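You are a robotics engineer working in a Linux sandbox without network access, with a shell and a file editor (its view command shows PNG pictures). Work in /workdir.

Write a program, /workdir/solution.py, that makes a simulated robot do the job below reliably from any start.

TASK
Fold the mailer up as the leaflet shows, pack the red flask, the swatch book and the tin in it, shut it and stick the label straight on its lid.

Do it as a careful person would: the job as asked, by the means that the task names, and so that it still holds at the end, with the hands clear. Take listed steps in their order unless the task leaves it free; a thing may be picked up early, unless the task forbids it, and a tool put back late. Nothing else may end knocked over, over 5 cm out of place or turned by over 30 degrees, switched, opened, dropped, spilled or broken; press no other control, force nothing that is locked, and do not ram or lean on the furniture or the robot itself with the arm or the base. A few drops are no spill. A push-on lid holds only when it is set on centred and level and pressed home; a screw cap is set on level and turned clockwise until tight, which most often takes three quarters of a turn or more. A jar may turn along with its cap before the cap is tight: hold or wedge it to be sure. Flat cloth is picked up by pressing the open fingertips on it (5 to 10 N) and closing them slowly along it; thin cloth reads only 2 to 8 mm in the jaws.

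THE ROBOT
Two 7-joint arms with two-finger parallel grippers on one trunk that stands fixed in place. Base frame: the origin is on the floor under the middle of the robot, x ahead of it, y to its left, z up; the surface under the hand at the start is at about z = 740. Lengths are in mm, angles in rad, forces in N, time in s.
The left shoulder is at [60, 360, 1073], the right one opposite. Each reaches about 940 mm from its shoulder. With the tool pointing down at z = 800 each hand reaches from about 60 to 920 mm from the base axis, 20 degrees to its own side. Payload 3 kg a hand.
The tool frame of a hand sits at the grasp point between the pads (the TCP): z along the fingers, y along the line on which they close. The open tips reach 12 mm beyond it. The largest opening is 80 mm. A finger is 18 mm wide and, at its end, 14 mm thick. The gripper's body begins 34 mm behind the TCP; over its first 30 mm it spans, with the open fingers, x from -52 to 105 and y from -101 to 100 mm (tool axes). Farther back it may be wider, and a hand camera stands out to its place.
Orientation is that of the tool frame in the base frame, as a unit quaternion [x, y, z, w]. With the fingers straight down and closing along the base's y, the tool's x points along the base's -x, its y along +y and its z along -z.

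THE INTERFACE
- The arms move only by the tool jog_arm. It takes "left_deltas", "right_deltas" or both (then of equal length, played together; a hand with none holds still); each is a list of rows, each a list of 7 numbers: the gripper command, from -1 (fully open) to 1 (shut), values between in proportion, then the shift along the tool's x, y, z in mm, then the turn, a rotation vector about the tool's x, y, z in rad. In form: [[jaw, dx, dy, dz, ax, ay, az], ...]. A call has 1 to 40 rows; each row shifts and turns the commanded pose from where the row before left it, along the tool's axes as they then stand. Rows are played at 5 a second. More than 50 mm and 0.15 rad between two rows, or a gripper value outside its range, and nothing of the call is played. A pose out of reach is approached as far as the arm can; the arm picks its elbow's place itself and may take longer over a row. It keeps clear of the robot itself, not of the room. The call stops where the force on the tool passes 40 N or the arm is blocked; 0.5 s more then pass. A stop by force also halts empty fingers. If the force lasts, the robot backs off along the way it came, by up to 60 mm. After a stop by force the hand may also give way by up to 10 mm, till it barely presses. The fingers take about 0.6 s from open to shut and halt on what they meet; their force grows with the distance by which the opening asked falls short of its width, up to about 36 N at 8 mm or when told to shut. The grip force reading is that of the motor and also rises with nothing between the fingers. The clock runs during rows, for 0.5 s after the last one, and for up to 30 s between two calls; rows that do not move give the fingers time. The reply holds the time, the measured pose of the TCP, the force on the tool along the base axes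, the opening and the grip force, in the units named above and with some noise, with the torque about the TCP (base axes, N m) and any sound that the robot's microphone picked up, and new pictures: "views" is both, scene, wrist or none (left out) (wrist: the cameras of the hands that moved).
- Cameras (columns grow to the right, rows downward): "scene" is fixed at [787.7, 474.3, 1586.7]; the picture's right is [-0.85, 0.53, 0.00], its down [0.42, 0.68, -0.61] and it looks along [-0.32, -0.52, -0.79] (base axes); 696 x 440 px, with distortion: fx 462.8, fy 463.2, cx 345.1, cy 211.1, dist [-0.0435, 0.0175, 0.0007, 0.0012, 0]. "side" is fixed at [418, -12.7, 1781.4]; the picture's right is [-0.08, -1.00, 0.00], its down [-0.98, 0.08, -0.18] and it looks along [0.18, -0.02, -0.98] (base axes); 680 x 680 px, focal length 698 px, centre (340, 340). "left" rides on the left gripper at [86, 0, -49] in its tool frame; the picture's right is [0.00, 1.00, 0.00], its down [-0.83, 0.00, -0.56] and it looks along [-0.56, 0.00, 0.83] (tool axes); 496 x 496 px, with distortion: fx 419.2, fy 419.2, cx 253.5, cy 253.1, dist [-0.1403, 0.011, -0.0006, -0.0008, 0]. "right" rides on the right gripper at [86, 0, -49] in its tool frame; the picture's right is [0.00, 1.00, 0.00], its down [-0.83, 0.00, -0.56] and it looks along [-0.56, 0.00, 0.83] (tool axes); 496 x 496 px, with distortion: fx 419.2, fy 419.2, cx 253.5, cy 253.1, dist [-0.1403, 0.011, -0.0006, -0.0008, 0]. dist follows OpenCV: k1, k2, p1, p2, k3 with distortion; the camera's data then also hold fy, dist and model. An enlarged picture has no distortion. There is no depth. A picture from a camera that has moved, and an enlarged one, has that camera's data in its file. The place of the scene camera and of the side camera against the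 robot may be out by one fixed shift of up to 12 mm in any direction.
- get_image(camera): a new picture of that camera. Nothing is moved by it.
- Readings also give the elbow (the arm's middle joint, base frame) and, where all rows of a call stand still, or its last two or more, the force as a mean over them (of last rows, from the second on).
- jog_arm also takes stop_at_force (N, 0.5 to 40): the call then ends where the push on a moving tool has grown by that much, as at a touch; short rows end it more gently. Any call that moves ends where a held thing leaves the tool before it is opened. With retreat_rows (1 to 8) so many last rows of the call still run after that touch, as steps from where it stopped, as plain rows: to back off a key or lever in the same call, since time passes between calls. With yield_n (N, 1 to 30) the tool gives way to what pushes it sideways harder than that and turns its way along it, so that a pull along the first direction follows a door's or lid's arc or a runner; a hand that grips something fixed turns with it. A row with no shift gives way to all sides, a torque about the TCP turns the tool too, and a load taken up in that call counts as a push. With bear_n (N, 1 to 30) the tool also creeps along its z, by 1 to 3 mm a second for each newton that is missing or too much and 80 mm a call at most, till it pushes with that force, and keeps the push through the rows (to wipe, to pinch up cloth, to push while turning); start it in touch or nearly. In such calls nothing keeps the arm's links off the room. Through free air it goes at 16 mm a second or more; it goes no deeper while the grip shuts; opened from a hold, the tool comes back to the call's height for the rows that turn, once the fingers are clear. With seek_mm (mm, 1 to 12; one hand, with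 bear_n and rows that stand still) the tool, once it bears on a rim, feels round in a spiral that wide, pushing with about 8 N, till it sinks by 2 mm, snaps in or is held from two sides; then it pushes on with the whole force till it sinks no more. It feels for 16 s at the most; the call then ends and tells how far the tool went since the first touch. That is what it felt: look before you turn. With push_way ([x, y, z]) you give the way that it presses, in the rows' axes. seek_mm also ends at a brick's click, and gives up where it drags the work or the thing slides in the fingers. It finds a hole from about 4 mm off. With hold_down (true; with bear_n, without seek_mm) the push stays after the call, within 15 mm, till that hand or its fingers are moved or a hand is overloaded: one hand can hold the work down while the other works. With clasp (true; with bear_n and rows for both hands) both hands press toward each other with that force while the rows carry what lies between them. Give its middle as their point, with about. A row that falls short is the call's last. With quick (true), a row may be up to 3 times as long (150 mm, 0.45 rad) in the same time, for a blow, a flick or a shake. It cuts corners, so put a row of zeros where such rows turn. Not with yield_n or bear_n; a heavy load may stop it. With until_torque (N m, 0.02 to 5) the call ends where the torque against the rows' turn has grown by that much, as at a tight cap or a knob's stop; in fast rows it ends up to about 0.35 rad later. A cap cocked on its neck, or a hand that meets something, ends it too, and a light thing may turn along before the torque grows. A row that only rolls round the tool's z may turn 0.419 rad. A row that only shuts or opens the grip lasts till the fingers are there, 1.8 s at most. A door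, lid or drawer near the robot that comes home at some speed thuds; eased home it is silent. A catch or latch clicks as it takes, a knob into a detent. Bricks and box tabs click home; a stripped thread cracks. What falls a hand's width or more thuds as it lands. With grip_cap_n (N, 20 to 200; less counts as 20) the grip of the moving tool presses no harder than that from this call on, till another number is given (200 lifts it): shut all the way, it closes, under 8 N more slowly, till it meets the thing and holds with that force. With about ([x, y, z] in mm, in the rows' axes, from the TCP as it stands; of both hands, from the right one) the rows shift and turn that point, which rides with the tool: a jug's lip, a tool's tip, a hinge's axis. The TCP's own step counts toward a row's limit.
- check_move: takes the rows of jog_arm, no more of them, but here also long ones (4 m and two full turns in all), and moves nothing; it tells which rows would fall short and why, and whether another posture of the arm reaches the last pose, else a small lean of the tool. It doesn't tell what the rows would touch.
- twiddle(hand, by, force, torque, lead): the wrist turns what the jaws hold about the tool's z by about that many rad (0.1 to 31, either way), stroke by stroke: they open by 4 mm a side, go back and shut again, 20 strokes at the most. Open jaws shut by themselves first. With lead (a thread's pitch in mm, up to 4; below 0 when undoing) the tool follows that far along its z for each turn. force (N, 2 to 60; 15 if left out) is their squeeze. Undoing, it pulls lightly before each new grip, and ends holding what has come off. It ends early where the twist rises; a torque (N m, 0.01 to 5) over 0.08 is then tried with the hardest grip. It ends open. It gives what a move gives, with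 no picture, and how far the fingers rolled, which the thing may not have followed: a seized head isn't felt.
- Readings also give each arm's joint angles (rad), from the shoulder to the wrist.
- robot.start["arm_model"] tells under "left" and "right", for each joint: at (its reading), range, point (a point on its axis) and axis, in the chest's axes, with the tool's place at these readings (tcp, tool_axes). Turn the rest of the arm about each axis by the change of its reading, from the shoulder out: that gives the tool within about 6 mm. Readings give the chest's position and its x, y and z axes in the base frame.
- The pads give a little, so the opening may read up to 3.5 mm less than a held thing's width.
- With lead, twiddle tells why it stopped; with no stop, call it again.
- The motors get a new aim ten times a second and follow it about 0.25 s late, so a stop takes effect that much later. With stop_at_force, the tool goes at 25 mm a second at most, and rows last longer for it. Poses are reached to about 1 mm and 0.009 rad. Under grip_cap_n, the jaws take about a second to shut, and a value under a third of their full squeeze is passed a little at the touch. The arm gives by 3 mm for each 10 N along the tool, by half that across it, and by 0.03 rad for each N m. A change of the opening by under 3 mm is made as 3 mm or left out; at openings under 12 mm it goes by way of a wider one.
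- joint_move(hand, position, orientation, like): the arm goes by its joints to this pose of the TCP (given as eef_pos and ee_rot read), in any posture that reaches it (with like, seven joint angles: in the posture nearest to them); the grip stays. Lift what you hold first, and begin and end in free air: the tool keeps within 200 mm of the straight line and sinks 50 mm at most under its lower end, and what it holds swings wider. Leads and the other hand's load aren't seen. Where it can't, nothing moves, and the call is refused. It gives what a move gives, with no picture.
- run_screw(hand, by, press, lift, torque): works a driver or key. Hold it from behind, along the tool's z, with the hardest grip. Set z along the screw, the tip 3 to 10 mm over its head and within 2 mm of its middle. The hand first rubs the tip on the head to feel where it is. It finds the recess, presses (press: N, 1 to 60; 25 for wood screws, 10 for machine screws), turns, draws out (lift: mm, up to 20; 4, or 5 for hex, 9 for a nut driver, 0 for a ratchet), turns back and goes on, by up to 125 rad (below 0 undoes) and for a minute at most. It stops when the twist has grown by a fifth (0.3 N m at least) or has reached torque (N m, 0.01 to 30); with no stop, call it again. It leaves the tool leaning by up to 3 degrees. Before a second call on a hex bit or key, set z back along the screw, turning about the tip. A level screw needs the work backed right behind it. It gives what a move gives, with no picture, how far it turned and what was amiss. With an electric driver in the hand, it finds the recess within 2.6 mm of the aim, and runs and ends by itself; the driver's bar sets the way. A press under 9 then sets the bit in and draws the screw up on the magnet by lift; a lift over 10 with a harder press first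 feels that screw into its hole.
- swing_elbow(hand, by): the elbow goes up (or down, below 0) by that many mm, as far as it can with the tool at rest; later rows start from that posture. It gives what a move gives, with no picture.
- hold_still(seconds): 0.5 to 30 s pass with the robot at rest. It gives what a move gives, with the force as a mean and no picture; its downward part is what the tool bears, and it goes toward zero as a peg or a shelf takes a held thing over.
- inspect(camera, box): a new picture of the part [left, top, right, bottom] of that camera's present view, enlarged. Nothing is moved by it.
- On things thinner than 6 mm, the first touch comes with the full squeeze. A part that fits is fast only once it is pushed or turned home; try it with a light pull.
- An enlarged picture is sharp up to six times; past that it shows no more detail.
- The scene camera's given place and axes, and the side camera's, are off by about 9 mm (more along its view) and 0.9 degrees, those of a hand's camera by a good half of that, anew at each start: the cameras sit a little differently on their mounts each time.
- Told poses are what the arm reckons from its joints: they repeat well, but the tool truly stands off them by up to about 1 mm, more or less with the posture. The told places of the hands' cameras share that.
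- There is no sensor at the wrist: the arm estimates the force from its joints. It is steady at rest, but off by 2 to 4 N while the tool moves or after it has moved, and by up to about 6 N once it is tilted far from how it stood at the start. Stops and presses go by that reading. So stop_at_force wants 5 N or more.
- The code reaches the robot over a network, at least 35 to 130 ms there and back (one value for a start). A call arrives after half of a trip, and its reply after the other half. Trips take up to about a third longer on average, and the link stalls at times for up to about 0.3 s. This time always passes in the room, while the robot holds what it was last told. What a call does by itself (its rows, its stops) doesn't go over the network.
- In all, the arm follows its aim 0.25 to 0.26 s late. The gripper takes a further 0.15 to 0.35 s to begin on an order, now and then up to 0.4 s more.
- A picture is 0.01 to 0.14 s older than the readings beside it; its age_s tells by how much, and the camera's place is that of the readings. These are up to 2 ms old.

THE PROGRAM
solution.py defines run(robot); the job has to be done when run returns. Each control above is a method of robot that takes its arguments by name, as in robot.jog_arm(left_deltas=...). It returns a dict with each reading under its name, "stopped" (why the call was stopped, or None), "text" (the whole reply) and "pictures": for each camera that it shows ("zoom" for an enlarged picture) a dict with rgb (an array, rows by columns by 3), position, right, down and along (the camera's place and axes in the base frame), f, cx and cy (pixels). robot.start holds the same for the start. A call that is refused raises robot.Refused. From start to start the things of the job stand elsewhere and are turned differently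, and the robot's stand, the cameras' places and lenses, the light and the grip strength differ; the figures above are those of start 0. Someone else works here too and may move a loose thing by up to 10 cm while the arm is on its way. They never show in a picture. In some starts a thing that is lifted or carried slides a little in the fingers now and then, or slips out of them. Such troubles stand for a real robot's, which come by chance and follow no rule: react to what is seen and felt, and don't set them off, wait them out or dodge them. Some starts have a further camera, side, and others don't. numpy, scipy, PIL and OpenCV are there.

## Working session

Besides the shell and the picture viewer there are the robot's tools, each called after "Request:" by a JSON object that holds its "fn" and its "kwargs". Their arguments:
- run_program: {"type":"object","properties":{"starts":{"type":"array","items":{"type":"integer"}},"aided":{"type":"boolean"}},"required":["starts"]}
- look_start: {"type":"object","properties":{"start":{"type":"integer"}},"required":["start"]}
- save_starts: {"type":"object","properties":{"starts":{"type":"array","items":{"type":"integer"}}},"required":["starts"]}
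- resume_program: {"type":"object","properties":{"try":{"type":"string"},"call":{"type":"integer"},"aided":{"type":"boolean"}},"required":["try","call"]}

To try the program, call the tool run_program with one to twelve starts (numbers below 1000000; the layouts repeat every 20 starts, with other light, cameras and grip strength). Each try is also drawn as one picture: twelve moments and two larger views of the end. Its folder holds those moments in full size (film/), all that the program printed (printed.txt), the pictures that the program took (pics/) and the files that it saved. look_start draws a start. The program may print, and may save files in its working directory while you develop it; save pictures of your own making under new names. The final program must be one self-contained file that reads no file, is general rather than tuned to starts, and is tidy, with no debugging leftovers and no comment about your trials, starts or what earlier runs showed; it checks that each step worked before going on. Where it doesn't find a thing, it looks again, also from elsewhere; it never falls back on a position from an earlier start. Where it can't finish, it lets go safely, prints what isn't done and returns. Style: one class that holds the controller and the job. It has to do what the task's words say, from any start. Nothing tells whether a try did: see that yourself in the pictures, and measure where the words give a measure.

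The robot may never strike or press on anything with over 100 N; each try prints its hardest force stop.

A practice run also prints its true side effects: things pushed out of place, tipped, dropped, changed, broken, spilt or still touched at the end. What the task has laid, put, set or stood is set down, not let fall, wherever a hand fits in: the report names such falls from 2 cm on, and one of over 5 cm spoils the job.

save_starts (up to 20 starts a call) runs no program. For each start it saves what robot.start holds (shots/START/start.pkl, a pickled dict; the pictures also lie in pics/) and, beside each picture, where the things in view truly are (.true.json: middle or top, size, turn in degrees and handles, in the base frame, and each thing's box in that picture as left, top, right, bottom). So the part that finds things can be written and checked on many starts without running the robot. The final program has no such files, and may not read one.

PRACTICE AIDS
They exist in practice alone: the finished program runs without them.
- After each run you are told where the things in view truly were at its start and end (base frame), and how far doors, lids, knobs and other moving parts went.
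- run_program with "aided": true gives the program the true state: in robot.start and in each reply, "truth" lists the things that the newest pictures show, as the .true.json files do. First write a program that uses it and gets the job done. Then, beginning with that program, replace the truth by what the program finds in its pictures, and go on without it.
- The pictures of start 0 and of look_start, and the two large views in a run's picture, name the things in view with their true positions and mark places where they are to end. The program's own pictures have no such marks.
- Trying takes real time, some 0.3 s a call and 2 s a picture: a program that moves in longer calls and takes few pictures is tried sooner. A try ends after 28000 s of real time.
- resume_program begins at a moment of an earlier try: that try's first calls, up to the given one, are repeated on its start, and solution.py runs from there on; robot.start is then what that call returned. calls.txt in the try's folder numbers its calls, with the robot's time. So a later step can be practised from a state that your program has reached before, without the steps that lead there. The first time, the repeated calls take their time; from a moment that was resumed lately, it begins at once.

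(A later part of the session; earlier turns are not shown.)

```bash
cd /workdir; cat src/10_head.py src/15_const.py src/20_geom.py src/30_model.py
```

```text
"""Folds a roll-end mailer, packs three things in it, shuts it and labels it.

Lengths are in mm and angles in degrees.  The mailer's frame lies on the table under the middle
of its floor, with X to the right and Y toward the lid.
"""
import cv2
import numpy as np
from scipy import ndimage
from scipy.spatial.transform import Rotation

HANDS = ("left", "right")
OTHER = {"left": "right", "right": "left"}
SIDE = {"left": -1, "right": 1}        # the side of the mailer, along its X, where a hand works
TABLE = 740.0
TRAVEL_HEIGHT = TABLE + 265            # fingertips pass over the open lid from here up
CAMERA_AT = (86, 0, -49)               # hand camera in the tool frame
CAMERA_TILT = 34.26                    # angle between its view and the fingers
CANVAS = 560                           # pixels across a picture once it is freed of distortion
CARD = 3.0                             # thickness of the mailer's card
CARD_HUE = 0.26                        # its excess of red over blue, as a share of both
TIP = 12                               # the fingertips reach this far beyond the tool's origin

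# Rods (end, end, radius) that fill a hand, in the tool frame.
HAND_RODS = [((0, -72, -62), (0, 72, -62), 31), ((88, 0, -62), (30, 0, -90), 20),
             ((0, -65, -125), (0, 65, -125), 26), ((0, 0, 0), (0, 0, -40), 14)]


def box_outline(x0, x1, y0, y1):
    return [(x0, y0), (x1, y0), (x1, y1), (x0, y1)]


# The mailer's panels: parent, a point of the crease, the way out from the crease, and the outline.
PANELS = {
    "floor": (None, (0, 0), (0, 1), box_outline(-93.25, 93.25, -56.5, 56.5)),
    "front": ("floor", (0, -56.5), (0, -1), box_outline(-90.5, 90.5, -111.5, -56.5)),
    "back": ("floor", (0, 56.5), (0, 1), box_outline(-90.5, 90.5, 56.5, 111.5)),
    "lid": ("back", (0, 111.5), (0, 1), box_outline(-82.5, 82.5, 111.5, 221)),
    "tuck": ("lid", (0, 221), (0, 1), [(-77.5, 221), (77.5, 221), (77.5, 251), (72.2, 263.7),
                                       (59.5, 269), (-59.5, 269), (-72.2, 263.7), (-77.5, 251)]),
}
EAR = [(90.5, 59), (143, 59), (143, 93), (118, 108), (90.5, 110)]
WING = [(82.5, 114), (95, 118), (108, 127), (120, 146), (128, 163), (128, 199), (82.5, 214)]
for _hand, _s in SIDE.items():
    for _name, _parent, _x, _flip, _outline in (
            ("wing", "lid", 82.5, 1, WING), ("front ear", "front", 90.5, -1, EAR),
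            ("back ear", "back", 90.5, 1, EAR), ("wall", "floor", 93.25, 1, box_outline(93.25, 148.3, -58, 58)),
            ("top", _hand + " wall", 148.3, 1, box_outline(148.3, 155.2, -55, 55)),
            ("lining", _hand + " top", 155.2, 1, [(155.2, -54), (208, -50.5), (208, 50.5), (155.2, 54)])):
        PANELS[f"{_hand} {_name}"] = (_parent, (_s * _x, 0), (_s, 0),
                                      [(_s * x, _flip * y) for x, y in _outline])


def vec(*values):
    return np.array(values, float)


def sin(degrees):
    return np.sin(np.radians(degrees))


def cos(degrees):
    return np.cos(np.radians(degrees))


def wrap(degrees):
    return (degrees + 180) % 360 - 180


def heading(v):
    return np.degrees(np.arctan2(v[1], v[0]))


def spin(rotvec):
    return cv2.Rodrigues(np.asarray(rotvec, float))[0]


def rotvec(matrix):
    return Rotation.from_matrix(matrix).as_rotvec()


def turn(axis, degrees):
    return spin(np.radians(degrees) * np.eye(3)["xyz".index(axis)])


def pose(point=(0, 0, 0), rotation=np.eye(3)):
    matrix = np.eye(4)
    matrix[:3, :3], matrix[:3, 3] = rotation, point
    return matrix


def on_table(x, y, yaw):
    return pose((x, y, TABLE), turn("z", yaw))


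def raised(frame, height):
    return pose((0, 0, height)) @ frame


def apply(frame, points):
    return np.asarray(points, float) @ frame[:3, :3].T + frame[:3, 3]


def upright(yaw, lean=0):
    """The tool pointing down with its camera toward yaw; a lean above 0 raises the camera."""
    return turn("z", yaw) @ turn("x", 180) @ turn("y", lean)


def viewpoint(target, yaw, slant, distance):
    """The tool pose whose camera looks at target from the side yaw, slant off the vertical."""
    rotation = upright(yaw, CAMERA_TILT - slant)
    ahead = vec(*CAMERA_AT) + distance * vec(-sin(CAMERA_TILT), 0, cos(CAMERA_TILT))
    return pose(np.asarray(target) - rotation @ ahead, rotation)


def between(start, end, part):
    swing = rotvec(start[:3, :3].T @ end[:3, :3])
    return pose(start[:3, 3] + part * (end[:3, 3] - start[:3, 3]),
                start[:3, :3] @ spin(part * swing))


def ramp(keys, counts):
    """Steps from each tuple of numbers to the next; the first tuple itself is left out."""
    keys = np.array(keys, float)
    return [k for a, b, n in zip(keys, keys[1:], counts) for k in np.linspace(a, b, n + 1)[1:]]


def panel_frames(angles):
    """Where each panel is moved to, in the mailer's frame, by the creases' angles."""
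    frames = {"floor": np.eye(4)}
    for name in CREASES:
        parent, (x, y), (dx, dy), _ = PANELS[name]
        rotation, hinge = spin(np.radians(angles[name]) * vec(dy, -dx, 0)), vec(x, y, CARD / 2)
        frames[name] = frames[parent] @ pose(hinge - rotation @ hinge, rotation)
    return np.array(list(frames.values()))


def sample_panels():
    """The panels' corners and points along their edges: rows of panel, point and edge direction."""
    corners, edges = [], []
    for index, (_, _, _, outline) in enumerate(PANELS.values()):
        ring = np.array(outline, float)
        for a, b in zip(ring, np.roll(ring, -1, axis=0)):
            length = np.linalg.norm(b - a)
            count = int(length / 5) + 1
            for z in (0, CARD):
                corners.append((index, *a, z))
                edges += [(index, *(a + (b - a) * (k + 0.5) / count), z, *(b - a) / length, 0)
                          for k in range(count)]
    return np.array(corners), np.array(edges)


CREASES = list(PANELS)[1:]
CORNERS, EDGES = sample_panels()


def placed(samples, place, angles, along=0):
    """Samples of the panels in the base frame, moved by along in their edges' direction."""
    frames = (on_table(*place) @ panel_frames(angles))[samples[:, 0].astype(int)]
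    points = samples[:, 1:4] + along * samples[:, -3:]
    return np.einsum("nij,nj->ni", frames[:, :3, :3], points) + frames[:, :3, 3]


def project(camera, points):
    """Pixels of points for a camera given as (pose, focal length)."""
    frame, focal = camera
    local = (np.asarray(points, float) - frame[:3, 3]) @ frame[:3, :3]
    return CANVAS / 2 + focal * local[..., :2] / np.maximum(local[..., 2:], 15)


def fill_hull(mask, pixels, scale=1):
    corners = np.round(16 * ((pixels + 0.5) * scale - 0.5)).astype(np.int32)
    cv2.fillConvexPoly(mask, cv2.convexHull(corners), 1, cv2.LINE_8, 4)


def silhouette(camera, place, angles, scale):
    pixels = project(camera, placed(CORNERS, place, angles))
    mask = np.zeros((int(CANVAS * scale),) * 2, np.uint8)
    for part in np.split(pixels, np.flatnonzero(np.diff(CORNERS[:, 0])) + 1):
        fill_hull(mask, part, scale)
    return mask


def pick_pixels(image, pixels, outside=0, how=cv2.INTER_LINEAR):
    pixels = np.asarray(pixels, np.float32)
    return cv2.remap(image, pixels[..., 0], pixels[..., 1], how, borderValue=outside)


def seen_from_above(image, camera, frame, half_x, half_y, step, outside=0):
    """The picture laid on the plane of frame: rows along its x, columns along its y."""
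    x, y = np.meshgrid(np.arange(-half_x, half_x + step / 2, step),
                       np.arange(-half_y, half_y + step / 2, step), indexing="ij")
    return pick_pixels(image, project(camera, apply(frame, np.dstack([x, y, 0 * x]))), outside)
```

```bash
cd /workdir; cat src/50_motion.py src/60_see.py; cat dev/dbg.py
```

```text
class MailerJob:
    """The controller of both arms and the job itself."""

    def __init__(self, robot):
        self.robot = robot
        self.state = dict(robot.start)
        self.aim = {h: self.measured(h) for h in HANDS}
        self.jaws = {h: self.state[h + "_opening"] for h in HANDS}
        self.arms = {h: self.build_arm(h) for h in HANDS}
        self.mount = {h: np.zeros(6) for h in HANDS}     # how each camera sits off its told place
        self.place = np.zeros(3)                         # x, y and yaw of the mailer
        self.angles = dict.fromkeys(CREASES, 0.0)
        self.tint = {}                                   # the table's colour in each camera

    # ------------------------------------------------------------------ the arms

    def measured(self, hand):
        return pose(self.state[hand + "_eef_pos"],
                    Rotation.from_quat(self.state[hand + "_ee_rot"]).as_matrix())

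    def joints(self, hand):
        return np.array(self.state[hand + "_joint angles"], float)

    def build_arm(self, hand):
        """Joint axes of an arm, and balls (link, middle, radius) that fill its links."""
        model, chest = self.robot.start["arm_model"][hand], vec(*self.state["chest position"])
        points, axes = np.array(model["point"]) + chest, np.array(model["axis"], float)
        axes /= np.linalg.norm(axes, axis=1)[:, None]
        tool = pose(np.array(model["tcp"]) + chest, spin(rotvec(np.array(model["tool_axes"]).T)))
        inward, forward, up = SIDE[hand] * axes[5], SIDE[hand] * axes[4], -tool[:3, 2]
        wrist, flange = points[4], points[6]
        rods = [(2, points[0], points[2], 62),
                (3, points[3] - 45 * axes[3], points[3] + 45 * axes[3], 60),
                (4, wrist - 384 * forward, wrist - 230 * forward, 56),
                (4, wrist - 220 * forward + 30 * inward, wrist + 80 * inward, 50),
                (5, wrist, flange + 107 * up, 50), (5, flange + 112 * up, flange + 20 * up, 46)]
        rods += [(6, apply(tool, a), apply(tool, b), radius) for a, b, radius in HAND_RODS]
        balls = np.array([(link, *middle, radius) for link, a, b, radius in rods for middle in
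                          np.linspace(a, b, int(np.linalg.norm(b - a) / 20) + 2)])
        return {"rest": np.array(model["at"]), "range": np.array(model["range"]),
                "points": points, "axes": axes, "tool": tool, "balls": balls}

    def links(self, hand, joints):
        """How far each link is moved from where the arm's model has it."""
        arm, frame, frames = self.arms[hand], np.eye(4), []
        for point, axis, angle in zip(arm["points"], arm["axes"], joints - arm["rest"]):
            rotation = spin(axis * angle)
            frame = frame @ pose(point - rotation @ point, rotation)
            frames.append(frame)
        return np.array(frames)

    def balls(self, hand, joints):
        balls = self.arms[hand]["balls"]
        frames = self.links(hand, joints)[balls[:, 0].astype(int)]
        return np.einsum("nij,nj->ni", frames[:, :3, :3], balls[:, 1:4]) + frames[:, :3, 3], balls[:, 4]

    def arm_gap(self, joints):
        (a, ra), (b, rb) = (self.balls(h, joints[h]) for h in HANDS)
        return (np.linalg.norm(a[:, None] - b, axis=2) - ra[:, None] - rb).min()

    def follow(self, hand, path, joints):
        """The joint angles after a path of nearby poses, or None where it is out of reach."""
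        arm = self.arms[hand]
        low, high = arm["range"].T
        for goal in path:
            for _ in range(12):
                frames = self.links(hand, joints)
                tool = frames[-1] @ arm["tool"]
                error = np.r_[(goal[:3, 3] - tool[:3, 3]) / 300, rotvec(goal[:3, :3] @ tool[:3, :3].T)]
                if np.abs(error).max() < 0.01:
                    break
                axes = np.einsum("nij,nj->ni", frames[:, :3, :3], arm["axes"])
                points = np.einsum("nij,nj->ni", frames[:, :3, :3], arm["points"]) + frames[:, :3, 3]
                jacobian = np.vstack([np.cross(axes, tool[:3, 3] - points).T / 300, axes.T])
                homeward, free = 0.03 * np.r_[(arm["rest"] - joints)[:6], 0], np.ones(7)
                for _ in range(2):
                    usable = jacobian * free
                    inverse = usable.T @ np.linalg.inv(usable @ usable.T + 1e-4 * np.eye(6))
                    step = free * (homeward + inverse @ (error - usable @ homeward))
                    free = free * (joints + step > low) * (joints + step < high)
                joints = np.clip(joints + step * min(1, 0.3 / (np.abs(step).max() + 1e-9)), low, high)
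            else:
                return None
        return joints

    # ------------------------------------------------------------------ moving

    def call(self, control, **arguments):
        reply = getattr(self.robot, control)(**arguments)
        self.state.update(reply)
        return reply

    def rows(self, paths, mm, rad):
        """Cuts paths into rows.  A path lists poses or (pose, opening); paths run together."""
        rows = {h: [] for h in paths}
        now = {h: (self.aim[h], self.jaws[h]) for h in paths}
        for index in range(max(map(len, paths.values()))):
            legs = {}
            for hand, path in paths.items():
                goal = path[min(index, len(path) - 1)]
                goal, opening = goal if isinstance(goal, tuple) else (goal, now[hand][1])
                start, before = now[hand]
                legs[hand] = (start[:3, :3], goal[:3, 3] - start[:3, 3],
                              rotvec(start[:3, :3].T @ goal[:3, :3]), before, opening)
                now[hand] = (goal, opening)
            count = int(max(max(np.linalg.norm(leg[1]) / mm, np.linalg.norm(leg[2]) / rad)
                            for leg in legs.values()) - 1e-6) + 1
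            for hand, (rotation, shift, swing, before, opening) in legs.items():
                for k in range(count):
                    grip = 1 - (before + (opening - before) * (k + 1) / count) / 40
                    along = (rotation @ spin(swing * k / count)).T @ shift / count
                    rows[hand].append([float(v) for v in (np.clip(grip, -1, 1), *along, *swing / count)])
        return rows, now

    def move_both(self, paths, mm=40, rad=0.14, wait=0, **options):
        """Plays paths, mm and rad a row at the most; raises RuntimeError where they are cut short."""
        rows, ends = self.rows(paths, mm, rad)
        for hand in rows:
            rows[hand] += [[rows[hand][-1][0]] + [0.0] * 6] * wait
        text = ""
        for first in range(0, max(map(len, rows.values())), 40):
            part = {h + "_deltas": rows[h][first:first + 40] for h in rows}
            reply = self.call("jog_arm", **part, **options)
            text += reply["text"]
            if reply["stopped"] or "out of reach" in text:
                break
        short = False
        for hand, (goal, opening) in ends.items():
            self.aim[hand], self.jaws[hand] = goal, opening
            short |= np.linalg.norm(self.measured(hand)[:3, 3] - goal[:3, 3]) > 12
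        if reply["stopped"] or short:
            for hand in HANDS if reply["stopped"] else rows:
                self.aim[hand] = self.measured(hand)
            raise RuntimeError(reply["stopped"] or "a pose was out of reach")
        return text

    def move(self, hand, path=None, opening=None, **options):
        """Moves one hand along a path or to a pose; the jaws go to opening as it sets off."""
        path = [self.aim[hand]] if path is None else path if isinstance(path, list) else [path]
        if opening is not None:
            self.jaws[hand] = opening
        return self.move_both({hand: path}, **options)

    def route(self, hand, start, goal):
        """A way up, across and down that turns the wrist the way its last joint allows."""
        def tilt_and_yaw(frame):
            fingers = frame[:3, 2]
            axis = np.cross((0, 0, -1), fingers)
            tilt = axis / (np.linalg.norm(axis) + 1e-9) * np.arccos(np.clip(-fingers[2], -1, 1))
            stop = heading(frame[:3, 3] - self.arms[hand]["points"][0]) + 45 * SIDE[hand]
            return np.r_[frame[:2, 3], max(frame[2, 3], TRAVEL_HEIGHT), tilt,
                         stop + (heading(spin(-tilt) @ frame[:3, 0]) - stop) % 360]

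        def straight(a, b):
            count = int(np.linalg.norm(b[:3, 3] - a[:3, 3]) / 90) + 1
            return [between(a, b, (k + 1) / count) for k in range(count)]

        a, b = tilt_and_yaw(start), tilt_and_yaw(goal)
        count = int(np.linalg.norm((b - a) / vec(120, 120, 120, 0.4, 0.4, 0.4, 24))) + 1
        across = [pose(k[:3], spin(k[3:6]) @ upright(k[6])) for k in np.linspace(a, b, count + 1)]
        return straight(start, across[0]) + across[1:] + straight(across[-1], goal)

    def travel(self, hand, goal, opening=None):
        self.move(hand, self.route(hand, self.aim[hand], goal), opening, mm=48, rad=0.145)

    def park(self, *hands):
        self.move_both({h: self.route(h, self.aim[h], self.parked(h)) for h in hands}, mm=48, rad=0.145)

    @staticmethod
    def parked(hand):
        return pose((480, -500 * SIDE[hand], TABLE + 290), upright(180))

    def in_reach(self, paths):
        """Whether the robot itself expects to get along these paths."""
        rows, _ = self.rows(paths, 2000, 1.5)
        reply = self.robot.check_move(**{h + "_deltas": rows[h] for h in rows})
        return "fall short" not in reply["text"]

    # ------------------------------------------------------------------ seeing the mailer

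    def snap(self, hand):
        """A picture from a hand, undistorted and balanced so that the table is grey."""
        shot = self.call("get_image", camera=hand)["pictures"][hand]
        focal = shot["f"]
        lens = np.array([[focal, 0, shot["cx"]], [0, shot.get("fy", focal), shot["cy"]], [0, 0, 1]])
        plain = np.array([[focal, 0, CANVAS / 2], [0, focal, CANVAS / 2], [0, 0, 1]])
        maps = cv2.initUndistortRectifyMap(lens, np.array(shot.get("dist", np.zeros(5)), float), None,
                                           plain, (CANVAS, CANVAS), cv2.CV_32FC1)
        raw = shot["rgb"].astype(np.float32)
        if hand not in self.tint:
            light = raw[raw[..., 1] >= np.median(raw[..., 1])] + 1
            self.tint[hand] = np.median(light / light[:, 1:2], axis=0)
        raw /= self.tint[hand] * np.percentile(raw[..., 1], 80)
        rgb = cv2.remap(raw, *maps, cv2.INTER_LINEAR, borderMode=cv2.BORDER_REPLICATE)
        red, green, blue = cv2.split(rgb)
        axes = np.column_stack([shot[k] for k in ("right", "down", "along")])
        view = {"hand": hand, "rgb": rgb, "focal": focal, "told": pose(shot["position"], spin(rotvec(axes))),
                "card": (red - blue) / (red + blue + 0.1) / CARD_HUE}
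        hidden = 1 - cv2.remap(np.ones(raw.shape[:2], np.uint8), *maps, cv2.INTER_NEAREST)
        self.hide_robot(view, hidden)
        view["hidden"] = cv2.dilate(hidden, np.ones((7, 7), np.uint8))
        view["card"][cv2.blur(red - 1.9 * green, (3, 3)) > 0.05] = 0
        return view

    def camera(self, view, mount=None):
        mount = self.mount[view["hand"]] if mount is None else mount
        return view["told"] @ pose(mount[:3], spin(np.radians(mount[3:]))), view["focal"]

    def hide_robot(self, view, mask):
        """Marks the parts of a picture that show the fingers or the other arm."""
        camera, other = self.camera(view), OTHER[view["hand"]]
        for hand in HANDS:
            gap = self.state[hand + "_opening"] / 2
            for sign in (-1, 1):
                finger = [(x, sign * (gap + y), z) for x in (-12, 12)
                          for y, z in ((-2, 14), (17, 14), (-2, -40), (30, -40))]
                corners = apply(self.measured(hand), finger)
                if np.all((corners - camera[0][:3, 3]) @ camera[0][:3, 2] > 15):
                    fill_hull(mask, project(camera, corners))
        middles, radii = self.balls(other, self.joints(other))
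        depths = (middles - camera[0][:3, 3]) @ camera[0][:3, 2]
        for pixel, depth, radius in zip(project(camera, middles), depths, radii):
            if depth > radius:
                cv2.circle(mask, tuple(int(v) for v in pixel), int(1.15 * camera[1] * radius / depth), 1, -1)

    def overlap(self, views, place, angles):
        """How well the mailer, so placed and folded, covers what is card and nothing else."""
        total = 0.0
        for view in views:
            if "votes" not in view:
                votes = (np.clip(view["card"], 0.25, 0.75) - 0.5) * 4 * (1 - view["hidden"])
                view["votes"] = cv2.resize(votes, None, fx=0.5, fy=0.5, interpolation=cv2.INTER_AREA)
            total += float((view["votes"] * silhouette(self.camera(view), place, angles, 0.5)).sum())
        return total

    def match_edges(self, view, camera, place, angles, reach):
        """Points on the mailer's outline, their normals, and how far out along them the card ends."""
        pixels = project(camera, placed(EDGES, place, angles))
        way = project(camera, placed(EDGES, place, angles, 1)) - pixels
        normals = way[:, ::-1] * (1, -1) / (np.linalg.norm(way, axis=1, keepdims=True) + 1e-9)
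        probes = pixels[:, None] + normals[:, None] * vec(-3.5, -2, -0.7, 0.7, 2, 3.5)[:, None]
        inside = pick_pixels(silhouette(camera, place, angles, 3), 3 * probes + 1, how=cv2.INTER_NEAREST)
        flip = (inside == (0, 0, 0, 1, 1, 1)).all(axis=1)
        normals[flip] *= -1
        usable = flip | (inside == (1, 1, 1, 0, 0, 0)).all(axis=1)
        usable &= (np.linalg.norm(way, axis=1) > 0.3) & (pick_pixels(view["hidden"], probes, 1).max(axis=1) == 0)
        index = np.flatnonzero(usable)
        if not len(index):
            return index, normals[index], pixels[index], np.zeros(0)
        steps = np.arange(-reach - 2, reach + 2.1, 0.5)
        lines = pixels[index, None] + normals[index, None] * steps[:, None]
        card = pick_pixels(view["card"], lines) - 0.5
        ends = (card[:, 4:-5] > 0) & (card[:, 5:-4] <= 0) & (card[:, :-9] > 0.15) & (card[:, 9:] < -0.1)
        ends &= pick_pixels(view["hidden"], lines, 1)[:, 9:] == 0
        found = steps[4:-5] + 0.5 * card[:, 4:-5] / np.maximum(card[:, 4:-5] - card[:, 5:-4], 1e-6)
        found = np.where(ends, found, 999)
        return index, normals[index], pixels[index], found[np.arange(len(index)), np.abs(found).argmin(axis=1)]

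    def fit(self, views, slack, reaches=(12, 8, 5, 3, 3), calibrate=False):
        """Fits the mailer's outline to the pictures; returns the share of it that was found.

        slack tells how far each crease may be off.  To calibrate fits the cameras' mounts too.
        """
        def unpack(x):
            return x[:3], dict(zip(CREASES, x[3:-12])), dict(zip(HANDS, x[-12:].reshape(2, 6)))

        def residuals(x):
            place, angles, mounts = unpack(x)
            return np.concatenate([
                ((project(self.camera(v, mounts[v["hand"]]), placed(EDGES[index], place, angles))
                  - pixels) * normals).sum(axis=1) - found
                for v, (index, normals, pixels, found) in zip(views, matches)])

        prior = np.r_[self.place, list(self.angles.values()), self.mount["left"], self.mount["right"]]
        spread = np.r_[20, 20, 8, [slack.get(c, 0) for c in CREASES], calibrate * np.tile([4, 4, 4, .4, .4, .4], 2)]
        free, x = np.flatnonzero(spread), prior.copy()
        for reach in reaches:
            place, angles, mounts = unpack(x)
            matches = [self.match_edges(v, self.camera(v, mounts[v["hand"]]), place, angles, reach) for v in views]
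            error = residuals(x)
            slopes = np.column_stack([(residuals(x + 0.05 * np.eye(len(x))[k]) - error) / 0.05 for k in free])
            step = np.zeros(len(free))
            for _ in range(5):
                weights = (np.abs(error) < 99) / (1 + ((error + slopes @ step) / (0.25 * reach)) ** 2) / 3
                step = -np.linalg.solve((slopes.T * weights) @ slopes + np.diag(spread[free] ** -2.0),
                                        (slopes.T * weights) @ error + (x - prior)[free] / spread[free] ** 2)
            x[free] += step
        self.place, self.angles, self.mount = unpack(x)
        self.last_fit = matches, error + slopes @ step
        return np.sum(np.abs(error + slopes @ step) < 1.5) / max(len(error), 60)

    def find_blank(self, views):
        """Searches the whole table for the flat blank; returns how much of it was seen."""
        step, middle, half = 6, on_table(500, 0, 0), (600, 780)
        votes = sum(seen_from_above((np.clip(v["card"], 0.25, 0.75) - 0.5) * 4 * (1 - v["hidden"]),
                                    self.camera(v), middle, *half, step) for v in views).clip(-1, 1)
        best = (-1, None)
        for yaw in range(0, 360, 6):
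            shape = np.zeros((101, 101), np.uint8)
            corners = placed(CORNERS, (0, 0, yaw), dict.fromkeys(CREASES, 0))[:, 1::-1] / step + 50
            for panel in range(len(PANELS)):
                fill_hull(shape, corners[CORNERS[:, 0] == panel])
            pattern = 1.5 * shape - 0.5 * cv2.dilate(shape, np.ones((7, 7), np.uint8))
            scores = cv2.matchTemplate(votes.astype(np.float32), pattern.astype(np.float32), cv2.TM_CCORR)
            _, score, _, (column, row) = cv2.minMaxLoc(scores / np.abs(pattern).sum())
            if score > best[0]:
                best = (score, vec(500 - half[0] + (row + 50) * step, (column + 50) * step - half[1], wrap(yaw)))
        self.place = best[1]
        return best[0]
import sys,os,time,pickle,traceback; sys.path.insert(0,'/workdir/dev')
from core import *
np.set_printoptions(precision=1,suppress=True,linewidth=220)
LOG=open('log.txt','a')
def log(*a): print(*a,file=LOG,flush=True)
SHORT={'mailer front wall':'front','mailer back wall':'back','mailer lid':'lid','mailer tuck flap':'tuck'}
for h in HANDS:
    for a,b in(('lid wing','wing'),('front ear','front ear'),('back ear','back ear'),('outer wall','wall'),('wall top','top'),('inner wall','lining')): SHORT[f'mailer {h} {a}']=f'{h} {b}'
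ab=lambda n:''.join(w[0] for w in n.split()) if ' ' in n else n[:2]
class Dbg(MailerJob):
    n=0; verbose=False
    def __init__(s,robot):
        super().__init__(robot); s.truth=robot.start.get('truth',[]); s.known={t['name']:t for t in s.truth}; s.kept=[]
    def call(s,control,**k):
        r=super().call(control,**k); s.n+=1
        for l in r.get('text','').split('\n'):
            if any(w in l for w in('heard','out of reach')): log(f'  ~[{s.n}]',l[:220])
        if r.get('stopped'): log(f'  !![{s.n}]',r['stopped'][:200])
        if r.get('truth'): s.truth=r['truth']; s.known.update({t['name']:t for t in s.truth})
        if s.verbose: s.rep('.'+control)
        return r
    def true_angles(s): return {SHORT[t['name']]:t['now'] for t in s.truth if t['name'] in SHORT and 'now' in t}
    def rep(s,tag,hands=HANDS):
        L=s.state; F=on_table(*s.place); m=[t for t in s.truth if t['name']=='mailer']
        log(f"[{s.n}] t={L['t']:.0f} {tag}",*[f"{h[0]}:{(np.linalg.inv(F)@s.measured(h))[:3,3]} F{np.array(L[h+'_contact_force'])@F[:3,:3]} o{L[h+'_opening']:.0f}" for h in hands],'|',' '.join(f'{ab(k)}={v:.0f}' for k,v in s.true_angles().items() if abs(v)>=1),(m[0]['centre'][:2],m[0]['yaw']) if m else '')
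```

```bash
cd /workdir; cat dev/job.py
```

```text
import sys,os; sys.path.insert(0,'/workdir/dev')
from lib import *
VAR=int(os.getcwd().split('start')[-1])//20 if 'start' in os.getcwd() else 0
def chain(ang,s,L=(55,109.5,48),p=(56.5,1.5)):
    p=A(*p); a=0
    for l,d in zip(L,ang):
        a+=d; u=A(C(a),S(a))
        if s<=l+1e-6: return p+u*s,a
        p=p+u*l; s-=l
    return p,a
def interp(K,n):
    K=np.array(K,float); return [K[i]+(K[i+1]-K[i])*j/n[i] for i in range(len(K)-1) for j in range(1,n[i]+1)]
OTHER={'left':'right','right':'left'}
class Job(Bot):
    def front(b):
        B=b.B; RL=cam(1,0); RR=cam(0,1,-30); x=28; yh=46
        L=lambda y,z:B((x,y-54,z),RL)
        P=lambda a,r:L(-56.5-r*C(a),12.7+r*S(a))
        b.go(right=B((x,yh,70),RR),left=L(-118,70),jl=80,jr=80)
        b.go(right=B((x,yh,23),RR),left=L(-118,18),mm=15)
        b.go(right=B((x,yh,10.3),RR),left=P(0,59),mm=2,wait=2); b.rep('hold')
        b.go(left=P(0,53.5),mm=1.5,wait=1)
        b.go(left=[P(a,53.5) for a in np.arange(2.5,53,2.5)],wait=5); b.rep('50',['left'])
        b.go(left=[P(a,53.5) for a in range(48,24,-4)]+[P(20,57),P(16,62)],wait=1); b.rep('off',['left'])
        b.go(left=[L(-114,12.7+8),L(-108,12.7+8)]+[P(a,np.interp(a,[12,45,90],[51,46,41])) for a in range(15,91,5)],wait=2); b.rep('90',['left'])
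        b.go(left=[P(a,41) for a in range(95,141,5)],wait=2); b.rep('140')
        b.call('hold_still',seconds=8)
        b.go(left=[P(a,41) for a in range(130,79,-10)]+[L(-100,54),L(-110,90)],wait=2); b.rep('off',['left'])
        b.go(right=B((x,yh,40),RR),mm=10)
    def back(b,peak=155,dwell=12):
        B=b.B; F=b.F; R1=cam(1,0); RH=cam(0,-1,-24); yh=-36
        def edge(ang,pre,sag):
            p,a=chain(ang,212.5); return B((0,p[0]+1.5*S(a)+14-pre,p[1]-0.8-sag+12),R1)
        def corner(y,h,lean=20):
            R=cam(0,1,-lean); return B(A(0,y,h)-R@A(-7,0,12),R)
        def polar(r,a,u=18): return corner(56.5+r*C(a)-u*S(20),1.5+r*S(a)-u*C(20))
        def P3(a): return corner(56.5+45*C(a)+1.5*S(a),1.5+45*S(a)-1.5*C(a),np.interp(a,[90,160],[28,24]))
        b.go(right=[B((28,100,90),cam(0,1)),B((0,290,70),R1)],left=B((0,-110,110),cam(1,-1)),jr=0)
        b.go(left=[B((0,-25,100),RH),B((0,-15,50),RH),B((0,-15,30),RH)])
        b.go(left=B((0,yh,23),RH),right=B((0,290,18),R1),mm=10)
        b.go(left=B((0,yh,9.5),RH),right=[B((0,288,12.7),R1)],mm=2,wait=2); b.rep('hold')
        b.go(right=edge((0,0,0),1.2,0),mm=1.5,wait=1)
        P1=[edge(k[:3],k[3],k[4]) for k in interp([(0,0,0,1.2,0),(4,4,1.4,1.5,0),(7,8,3,2,0),(7,38,5,1.5,0),(3,16,2,1.5,0)],[6,3,8,4])]
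        b.go(right=P1[:17],wait=2); b.rep(f'P1',['right'])
        b.go(right=P1[17:]+[B((0,295,55),R1)],wait=2); b.rep(f'P1 off',['right'])
        P15=[polar(222,6),polar(214,6)]+[polar(np.interp(a,[6,25,60,90,105],[210,209,206,200,198]),a) for a in (8,10,13,16,20,25,30,36,42,48,54,60,66,72,78,84,90,96,102)]
        b.go(right=[B((0,300,45),cam(0,1,-20))]+P15,wait=2); b.rep(f'P15',['right'])
        b.go(right=[polar(198,a) for a in range(96,40,-8)]+[corner(240,110),corner(240,30,28)]); b.rep(f'P15 off',['right'])
        b.go(right=[corner(y,h,28) for y,h in((190,12),(136,10),(115,27),(88,41),(68,46))],mm=15); b.rep('P2',['right'])
        b.go(right=[P3(a) for a in np.linspace(85,peak,18)],wait=2); b.rep('P3')
        b.call('hold_still',seconds=dwell); b.pic('scene','a2'); b.rep('dwell')
        b.go(right=[P3(x) for x in range(140,79,-10)]+[corner(150,46,28),corner(220,60,28)],wait=3); b.rep('off')
        b.go(left=B((0,yh,30),RH),mm=10)
        b.go(left=[B((0,-15,32),RH),B((0,-20,70),RH),B((0,-60,120),RH)],right=corner(260,200,0)); b.rep('clear')
    def tuckpose(b,bw,l,tf=0,s=24,x=0):
        p,a=chain((bw,l,tf),164.5+s); return b.B((x,p[0],p[1]),rot([1,0,0],a-90)@cam(1,0))
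    def relid(b,peak=25):
        P=b.tuckpose
        b.go(right=[T((0,0,60))@P(83,-5,0,80),P(83,-12,0,70)],jr=60); b.go(right=P(83,-12),mm=20); b.go(jr=0,wait=5); b.rep('grip')
        b.go(right=[P(*k) for k in interp([(83,-12,0),(103,0,8)],[6])],wait=2); b.rep('taut')
        b.go(right=[P(*k) for k in interp([(103,0,8),(84,peak,4)],[6])],wait=2); b.rep('bent')
        b.call('hold_still',seconds=5); b.rep('dwell')
        b.go(right=[P(*k) for k in interp([(84,peak,4),(86,8,0)],[4])],wait=1)
        b.go(jr=60,wait=4); b.rep('open')
        b.go(right=P(88,3,0,100)); b.rep('up')
    def grip_front(b,sg,lean=12):
        "sg=+1: the left hand holds at -X so that the right hand can work at +X"
        h='left' if sg>0 else 'right'; R=cam(-sg,0,-lean)
        b.one(h,[b.B((-sg*85,-59,120),R)],jaw=40)
        b.one(h,[b.B((-sg*60,-59,33),R)],mm=15)
        b.one(h,b.B((-sg*60,-56.5,33),R),jaw=0,wait=5); b.rep('grip')
    def sync(b,h): b.cmd[h]=b.pose(h)
    def letgo(b,h,sg):
        b.one(h,jaw=40,wait=3); b.one(h,T((0,0,15))@b.cmd[h],wait=1); b.sync(h)
        b.one(h,T((0,0,70))@b.cmd[h])
    def fin(b,sg,c,w=80,fwd=0,out=0):
        "pose of the working hand (camera to the front) with the middle of its inner fingertip at c"
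        R=rot([0,1,0],sg*out)@cam(0,-1,-fwd)
        return b.B(A(sg*c[0],c[1],c[2])-R@A(0,sg*(w/2+7),12),R)
    def earpose(b,sg,t,a,gap=0,r=None,z=29,wall=90):
        r=r or np.interp(a,[0,40,70],[42,42,37])
        fwd=30*(t>0); out=np.interp(a,[10,70],[12,0])*(t>0)
        u=A(C(a),-t*S(a),0); n=A(S(a),t*C(a),0)
        ext=9*abs(C(a))+12*S(a)+fwd/3*max(0,C(a))
        c=A(90.5,t*(56.5+42*C(wall)),z)+r*u+(1.5+ext+gap)*n
        return b.fin(sg,c,80,fwd,out)
    def ear(b,sg,t,wall,peak=140,dwell=8):
        h='right' if sg>0 else 'left'; E=lambda a,**k:b.earpose(sg,t,a,wall=wall,**k)
        up=T((0,0,50)); r0=66 if t>0 else 42
        b.one(h,[up@E(0,gap=6,r=r0),E(0,gap=6,r=r0)],jaw=80,mm=30)
        b.one(h,[E(0,gap=6)]+[E(a) for a in np.linspace(0,peak,21)],mm=10,wait=2); b.rep(f'ear{t} peak')
        b.call('hold_still',seconds=dwell)
        b.one(h,[E(a) for a in np.linspace(peak,65,7)]+[E(65,gap=12),up@E(65,gap=12)],wait=1); b.rep(f'ear{t} off',[h])
    def grip(b,sg,lean=18,x=55,z=36,tilt=2.5):
        h='left' if sg>0 else 'right'; R=rot([1,0,0],tilt)@cam(-sg,0,-lean); y=-57.7
        b.one(h,[b.B((-sg*95,y,130),R)],jaw=30)
        b.one(h,[b.B((-sg*x,y,z),R)],mm=15)
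        b.one(h,jaw=0,wait=5); b.rep('grip')
    def roll(b,sg,deg=62):
        h='left' if sg>0 else 'right'; H=b.B((sg*93,0,1.5),np.eye(3)); p0=b.cmd[h]
        P=lambda a:T((0,0,min(2.5,a/2)))@H@T((0,0,0),rot([0,1,0],sg*a))@np.linalg.inv(H)@p0
        b.one(h,[P(a) for a in np.linspace(0,deg,16)[1:]],wait=15); b.rep('rolled over'); b.pic('scene','a0')
        b.one(h,[P(a) for a in np.linspace(deg,4,15)]+[P(2),P(1),P(0)],wait=2); b.rep('back')
    def side(b,sg,y=0):
        h='right' if sg>0 else 'left'; w=56
        CH=((55,7,53),(93.2,1.5))
        def edge(al,pre,t):
            p,a=chain((al,0,0),115,*CH); c=p+1.5*A(S(a),-C(a))+(7+3-pre)*A(C(t),-S(t))-18*A(S(t),C(t))
            return b.fin(sg,(c[0],y,c[1]),0,0,t)
        def face(al,t1,t2,r,w,t,k=7):
            p,a=chain((al,t1,t2),62+r,*CH); c=p+1.5*A(S(a),-C(a))+k*A(C(t),-S(t))
            return b.fin(sg,(c[0],y,c[1]),w,0,t),w
        def G(x,z,w,t):
            "outer pad corner at (x,z)"
            c=A(x,z)-(w+7)*A(C(t),-S(t)); return b.fin(sg,(c[0],y,c[1]),w,0,t),w
        b.one(h,[b.fin(sg,(235,y,130),0),edge(22,-14,15)],jaw=0,mm=25)
        b.one(h,[edge(*k) for k in interp([(22,-14,15),(24,2,18),(40,3,22),(70,3,22)],[4,5,7])],wait=1); b.rep('e2',[h])
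        b.one(h,[face(*k) for k in interp([(70,3,3,35,0,22),(90,8,6,35,20,22),(90,25,8,35,w,22)],[5,6])],mm=8,wait=2); b.rep('up',[h])
        b.one(h,[face(*k) for k in interp([(90,25,8,35,w,22),(90,58,8,38,w,22)],[6])],mm=8,wait=2); b.rep('t66',[h])
        for k in [(102,46,w,22),(98,36,48,20),(96,34,42,8),(96.5,31,34,-4),(97,27,28,-8),(96.5,24,22,-5),(95.5,22,16,-1),(94.5,21,11,3),(94,21,8,4)]:
            b.one(h,[G(*k)],mm=3,rad=.06,wait=1)
        b.rep('rolled',[h])
    def latch(b,sg,y=0):
        h='right' if sg>0 else 'left'; P=lambda z:b.B((sg*89.2,y,z),cam(0,-1))
        b.one(h,P(30),jaw=7.5,wait=5); b.rep('7.5',[h])
        for d in (8,4,3,3,1):
            r=b.call('jog_arm',**{h+'_deltas':[[b.jaw[h],0,0,q,0,0,0] for q in [d/5]*5+[0,0]]}); b.rep('press',[h])
            if r['stopped'] or 'click' in r['text']: break
        b.call('jog_arm',**{h+'_deltas':[[b.jaw[h],0,0,-4,0,0,0]]*3}); b.sync(h)
        b.one(h,jaw=30,wait=4); b.one(h,P(110)); b.rep('latched?',[h])
    def flat(b,sg,c,tilt=82,at=(-9.3,0,2)):
        "hand lying level, coming from side sg, camera up"
        R=axes_x([-sg*S(tilt),0,-C(tilt)],[-sg*C(tilt),0,S(tilt)])
        return b.B(A(sg*c[0],c[1],c[2])-R@A(*at),R)
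    def square(b,sg):
        h='right' if sg>0 else 'left'; F=lambda z,x=95:b.flat(sg,(x,0,z))
        b.one(h,[b.flat(sg,(150,-20,140),40),F(110,150)],jaw=80); b.one(h,F(70,130),wait=1); b.sync(h); b.one(h,[F(66),F(60)],mm=10,wait=1); b.rep('over')
        for z,w in [(58,80),(56.5,74),(55,68),(53.5,62),(52,56),(50,50),(48,47)]:
            b.one(h,[(F(z),w)],wait=2); b.rep(f'{z} {w}',[h])
    def LF(b,a=77): return b.B((0,57.3,56.5),rot([1,0,0],a-90))
    def tuckgrip(b,sg,th=0,up=0,x=5,lean=8):
        return b.LF()@T((0,0,109.5),rot([1,0,0],th))@T((-sg*x,0,25+up),cam(-sg,0,-lean))
    def hold_tuck(b,sg):
        h='left' if sg>0 else 'right'
        b.one(h,[T((0,0,30))@b.tuckgrip(sg,0,50,x=110),b.tuckgrip(sg,0,55)],jaw=70); b.one(h,b.tuckgrip(sg),mm=20); b.one(h,jaw=0,wait=5); b.rep('tuck held')
    def wingpose(b,sg,th,w=40,gap=0,r=36,t=75,s=68):
        R=axes_x([-sg*S(t),0,-C(t)],[-sg*C(t),0,S(t)])
        c=A(82.5,0)+r*A(C(th),-S(th))+(1.5+7*abs(C(th))+gap)*A(S(th),C(th))
        return b.LF()@T(A(sg*c[0],c[1]+7+w/2,s)-R@A(9,0,12),R),w
    def wing(b,sg,peak=157):
        h='right' if sg>0 else 'left'; W=lambda *a,**k:b.wingpose(sg,*a,**k)
        b.one(h,[W(0,gap=15,r=110,t=45,s=110),W(0,gap=15,r=70),W(0,gap=15)],jaw=40); b.rep('at wing',[h])
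        b.one(h,[W(a) for a in np.linspace(0,130,21)],mm=10,wait=1); b.rep('130')
        y=-(b.LF()[:3,1]@(W(peak,0)[0][:3,3]-b.LF()[:3,3])); w=y+2
        b.one(h,[W(a,v) for a,v in zip(np.linspace(130,peak,8),np.linspace(40,w,8))],wait=3); b.rep(f'peak w={w:.1f}')
        b.call('hold_still',seconds=8); b.pic('scene','a%d'%sg); b.rep('dwell')
    def wingoff(b,sg,peak=157):
        h='right' if sg>0 else 'left'; W=lambda *a,**k:b.wingpose(sg,*a,**k)
        b.one(h,[W(peak,28)]+[W(a) for a in np.linspace(140,80,7)]+[W(80,gap=50)],wait=1); b.rep('off')
        b.one(h,[W(0,gap=15,r=140,t=45,s=150)])
    def untuck(b,sg,th=0):
        h='left' if sg>0 else 'right'
        b.one(h,jaw=50,wait=4); b.one(h,[b.tuckgrip(sg,th,55),T((0,0,30))@b.tuckgrip(sg,th,55,x=130)])
    def bend_tuck(b,sg,peak=72):
        h='left' if sg>0 else 'right'
        b.one(h,[b.tuckgrip(sg,a) for a in np.linspace(0,peak,16)],wait=10); b.rep('tuck bent'); b.pic('scene','b0')
        b.one(h,[b.tuckgrip(sg,a) for a in np.linspace(peak,34,6)],wait=1); b.rep('tuck rest')
    def pick(b,name,over,off):
        m=b.known[name]; h='left'; a=m['yaw']+90; u=A(C(a),S(a),0)
        if u[0]>0: u=-u
        if name=='tin': u=A(-1,0,0)
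        p=A(*m['centre'][:2],740+m['size'][2]-over+12)+off*u; P=T(p,cam(*u[:2]))
        b.one(h,[T((0,0,100))@P,T((0,0,30))@P],jaw=min(80,m['size'][0]+26)); b.one(h,P,mm=10,wait=1); b.one(h,jaw=0,wait=5); b.rep('got '+name,[h])
        b.one(h,T((0,0,20))@P,mm=10); b.one(h,T((0,0,80))@P)
        return b.last[h+'_opening']
    def pack(b):
        h='left'; P=lambda x,z,y=-12:b.B((x,y,z),cam(0,-1))
        for name,x,over,off,z in (('red flask',-31,12,12,26.5),('swatch book',37,11,12,26.5),('tin',3,11,0,34)):
            for i in range(3):
                try:
                    b.carry=True; w=b.pick(name,over,off)
                    b.one(h,[P(-200,100,-50),P(x,100,-50),P(x,100),P(x,50)]); b.one(h,P(x,z),mm=6,wait=1); b.rep('down',[h]); break
                except Abort: b.carry=False; b.one(h,T((0,0,120))@b.pose(h),jaw=60); b.pic('scene'); b.pic('left','lost')
            b.carry=False
            b.one(h,jaw=w+6,wait=4)
            if x==37:
                b.one(h,[(P(x-(v-w-6)/2,z),v) for v in np.linspace(w+6,64,8)],wait=3); b.rep('pushed',[h]); b.one(h,P(x-13,50),mm=10)
                b.one(h,[P(-1,50,-8)],jaw=0,wait=3); b.one(h,P(-1,z,-8),mm=6); b.one(h,[(P(-1+v/8,z,-8),v) for v in np.linspace(0,32,8)],wait=3); b.rep('spread',[h]); x=3
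            b.one(h,[P(x,50),P(x,100),P(x,110,-50),P(-200,130,-50)]); b.pic('scene','p%d'%x)
            log([(n,(np.linalg.inv(b.F)@A(*b.known[n]['centre'],1))[:3],b.known[n]['yaw']) for n in('red flask','swatch book','tin')])
    def crease_tuck(b,peak=122):
        def F(th,r=37,gap=0,l=-13,w=60):
            p,a=chain((90,l,th),164.5+r); m=A(S(a),-C(a)); c=p+(1.5+gap+7*abs(m[0]))*m
            return b.B((-5,c[0]+7+w/2,c[1]+12),cam(1,0))
        b.go(jr=60,wait=4); b.go(right=[b.tuckgrip(-1,34,50),T((0,0,45))@F(34,gap=12),F(34,gap=12)])
        b.go(right=[F(a) for a in np.linspace(34,peak,16)],mm=10,wait=2); b.rep('creased'); b.call('hold_still',seconds=8)
        b.go(right=[F(a) for a in np.linspace(peak,60,7)]+[T((0,0,50))@F(60,gap=10)]); b.rep('crease off')
    def shut(b):
        H=lambda x,z:b.flat(-1,(x,0,z),at=(-9,0,12))
        def P(y,z,w): return b.B((0,y-w/2,z+12),cam(1,0)),w
        def lid(l,s): 
            p,a=chain((90,l),55+s,(55,109.5)); return p+1.5*A(S(a),-C(a))
        def push(l,s,w,gap=0): y,z=lid(l,s); return P(y+gap,z,w)
        def both(l,th,w=57):
            s=np.linspace(20,105,341); r=[]
            for q in s:
                y,z=lid(l,q); p,a=chain((90,l,th),164.5+1e-3); r.append((A(y-w,z)-p)@A(S(a),-C(a))-1.5)
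            return push(l,s[np.abs(r).argmin()],w)
        b.go(left=[b.B((-200,-60,170),cam(0,-1)),b.flat(-1,(200,-20,140),40),H(130,90),H(91,68)],jl=60); b.go(left=H(91,52),mm=1.5,wait=2); b.rep('held')
        b.go(right=[T((0,0,70))@push(-13,99,80,12)[0],push(-13,99,80,12)],jr=80)
        b.go(right=[push(l,np.interp(l,[0,48],[99,95]),80) for l in np.linspace(-13,48,16)]+[push(48,95,57)],mm=12,wait=3); b.rep('48',['right'])
        K=[(50,66),(56,88),(60,104),(63,108),(71,105)]
        for k0,k1,n in zip(K,K[1:],(5,5,3,5)):
            b.go(right=[both(*k) for k in interp([k0,k1],[n])],mm=5,wait=1); b.rep(str(k1),['right'])
        b.pic('scene','s0')
        b.go(right=[push(l,s,57) for l,s in interp([(71,52),(78,62),(86,62),(91.5,62)],[5,4,5])],mm=5,wait=2); b.rep('home')
        b.call('hold_still',seconds=5); b.go(right=T((0,0,60))@b.cmd['right'],wait=5); b.rep('off')
        b.go(left=[H(91,70),H(150,100)]); b.call('hold_still',seconds=30); b.pic('scene','s1'); b.rep('end')
    def lab(b,F,y,z,phi,psi,w):
        "F: label frame (x across, y along, z up); (y,z): where the label's end lies on the lower pad"
        R=rot([1,0,0],-phi)@rot([0,0,1],psi)@axes_x([0,1,0],[-1,0,0]); n=A(0,S(phi),C(phi)); t=A(0,C(phi),-S(phi))
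        return F@T(A(0,y,z)+n*w/2+t*(15-12*C(psi)-9*S(abs(psi))),R),w
def job(f):
    def run(robot):
        b=Job(robot)
        try: f(b)
        except Abort: b.pic('scene','zz_scene')
    return run
```

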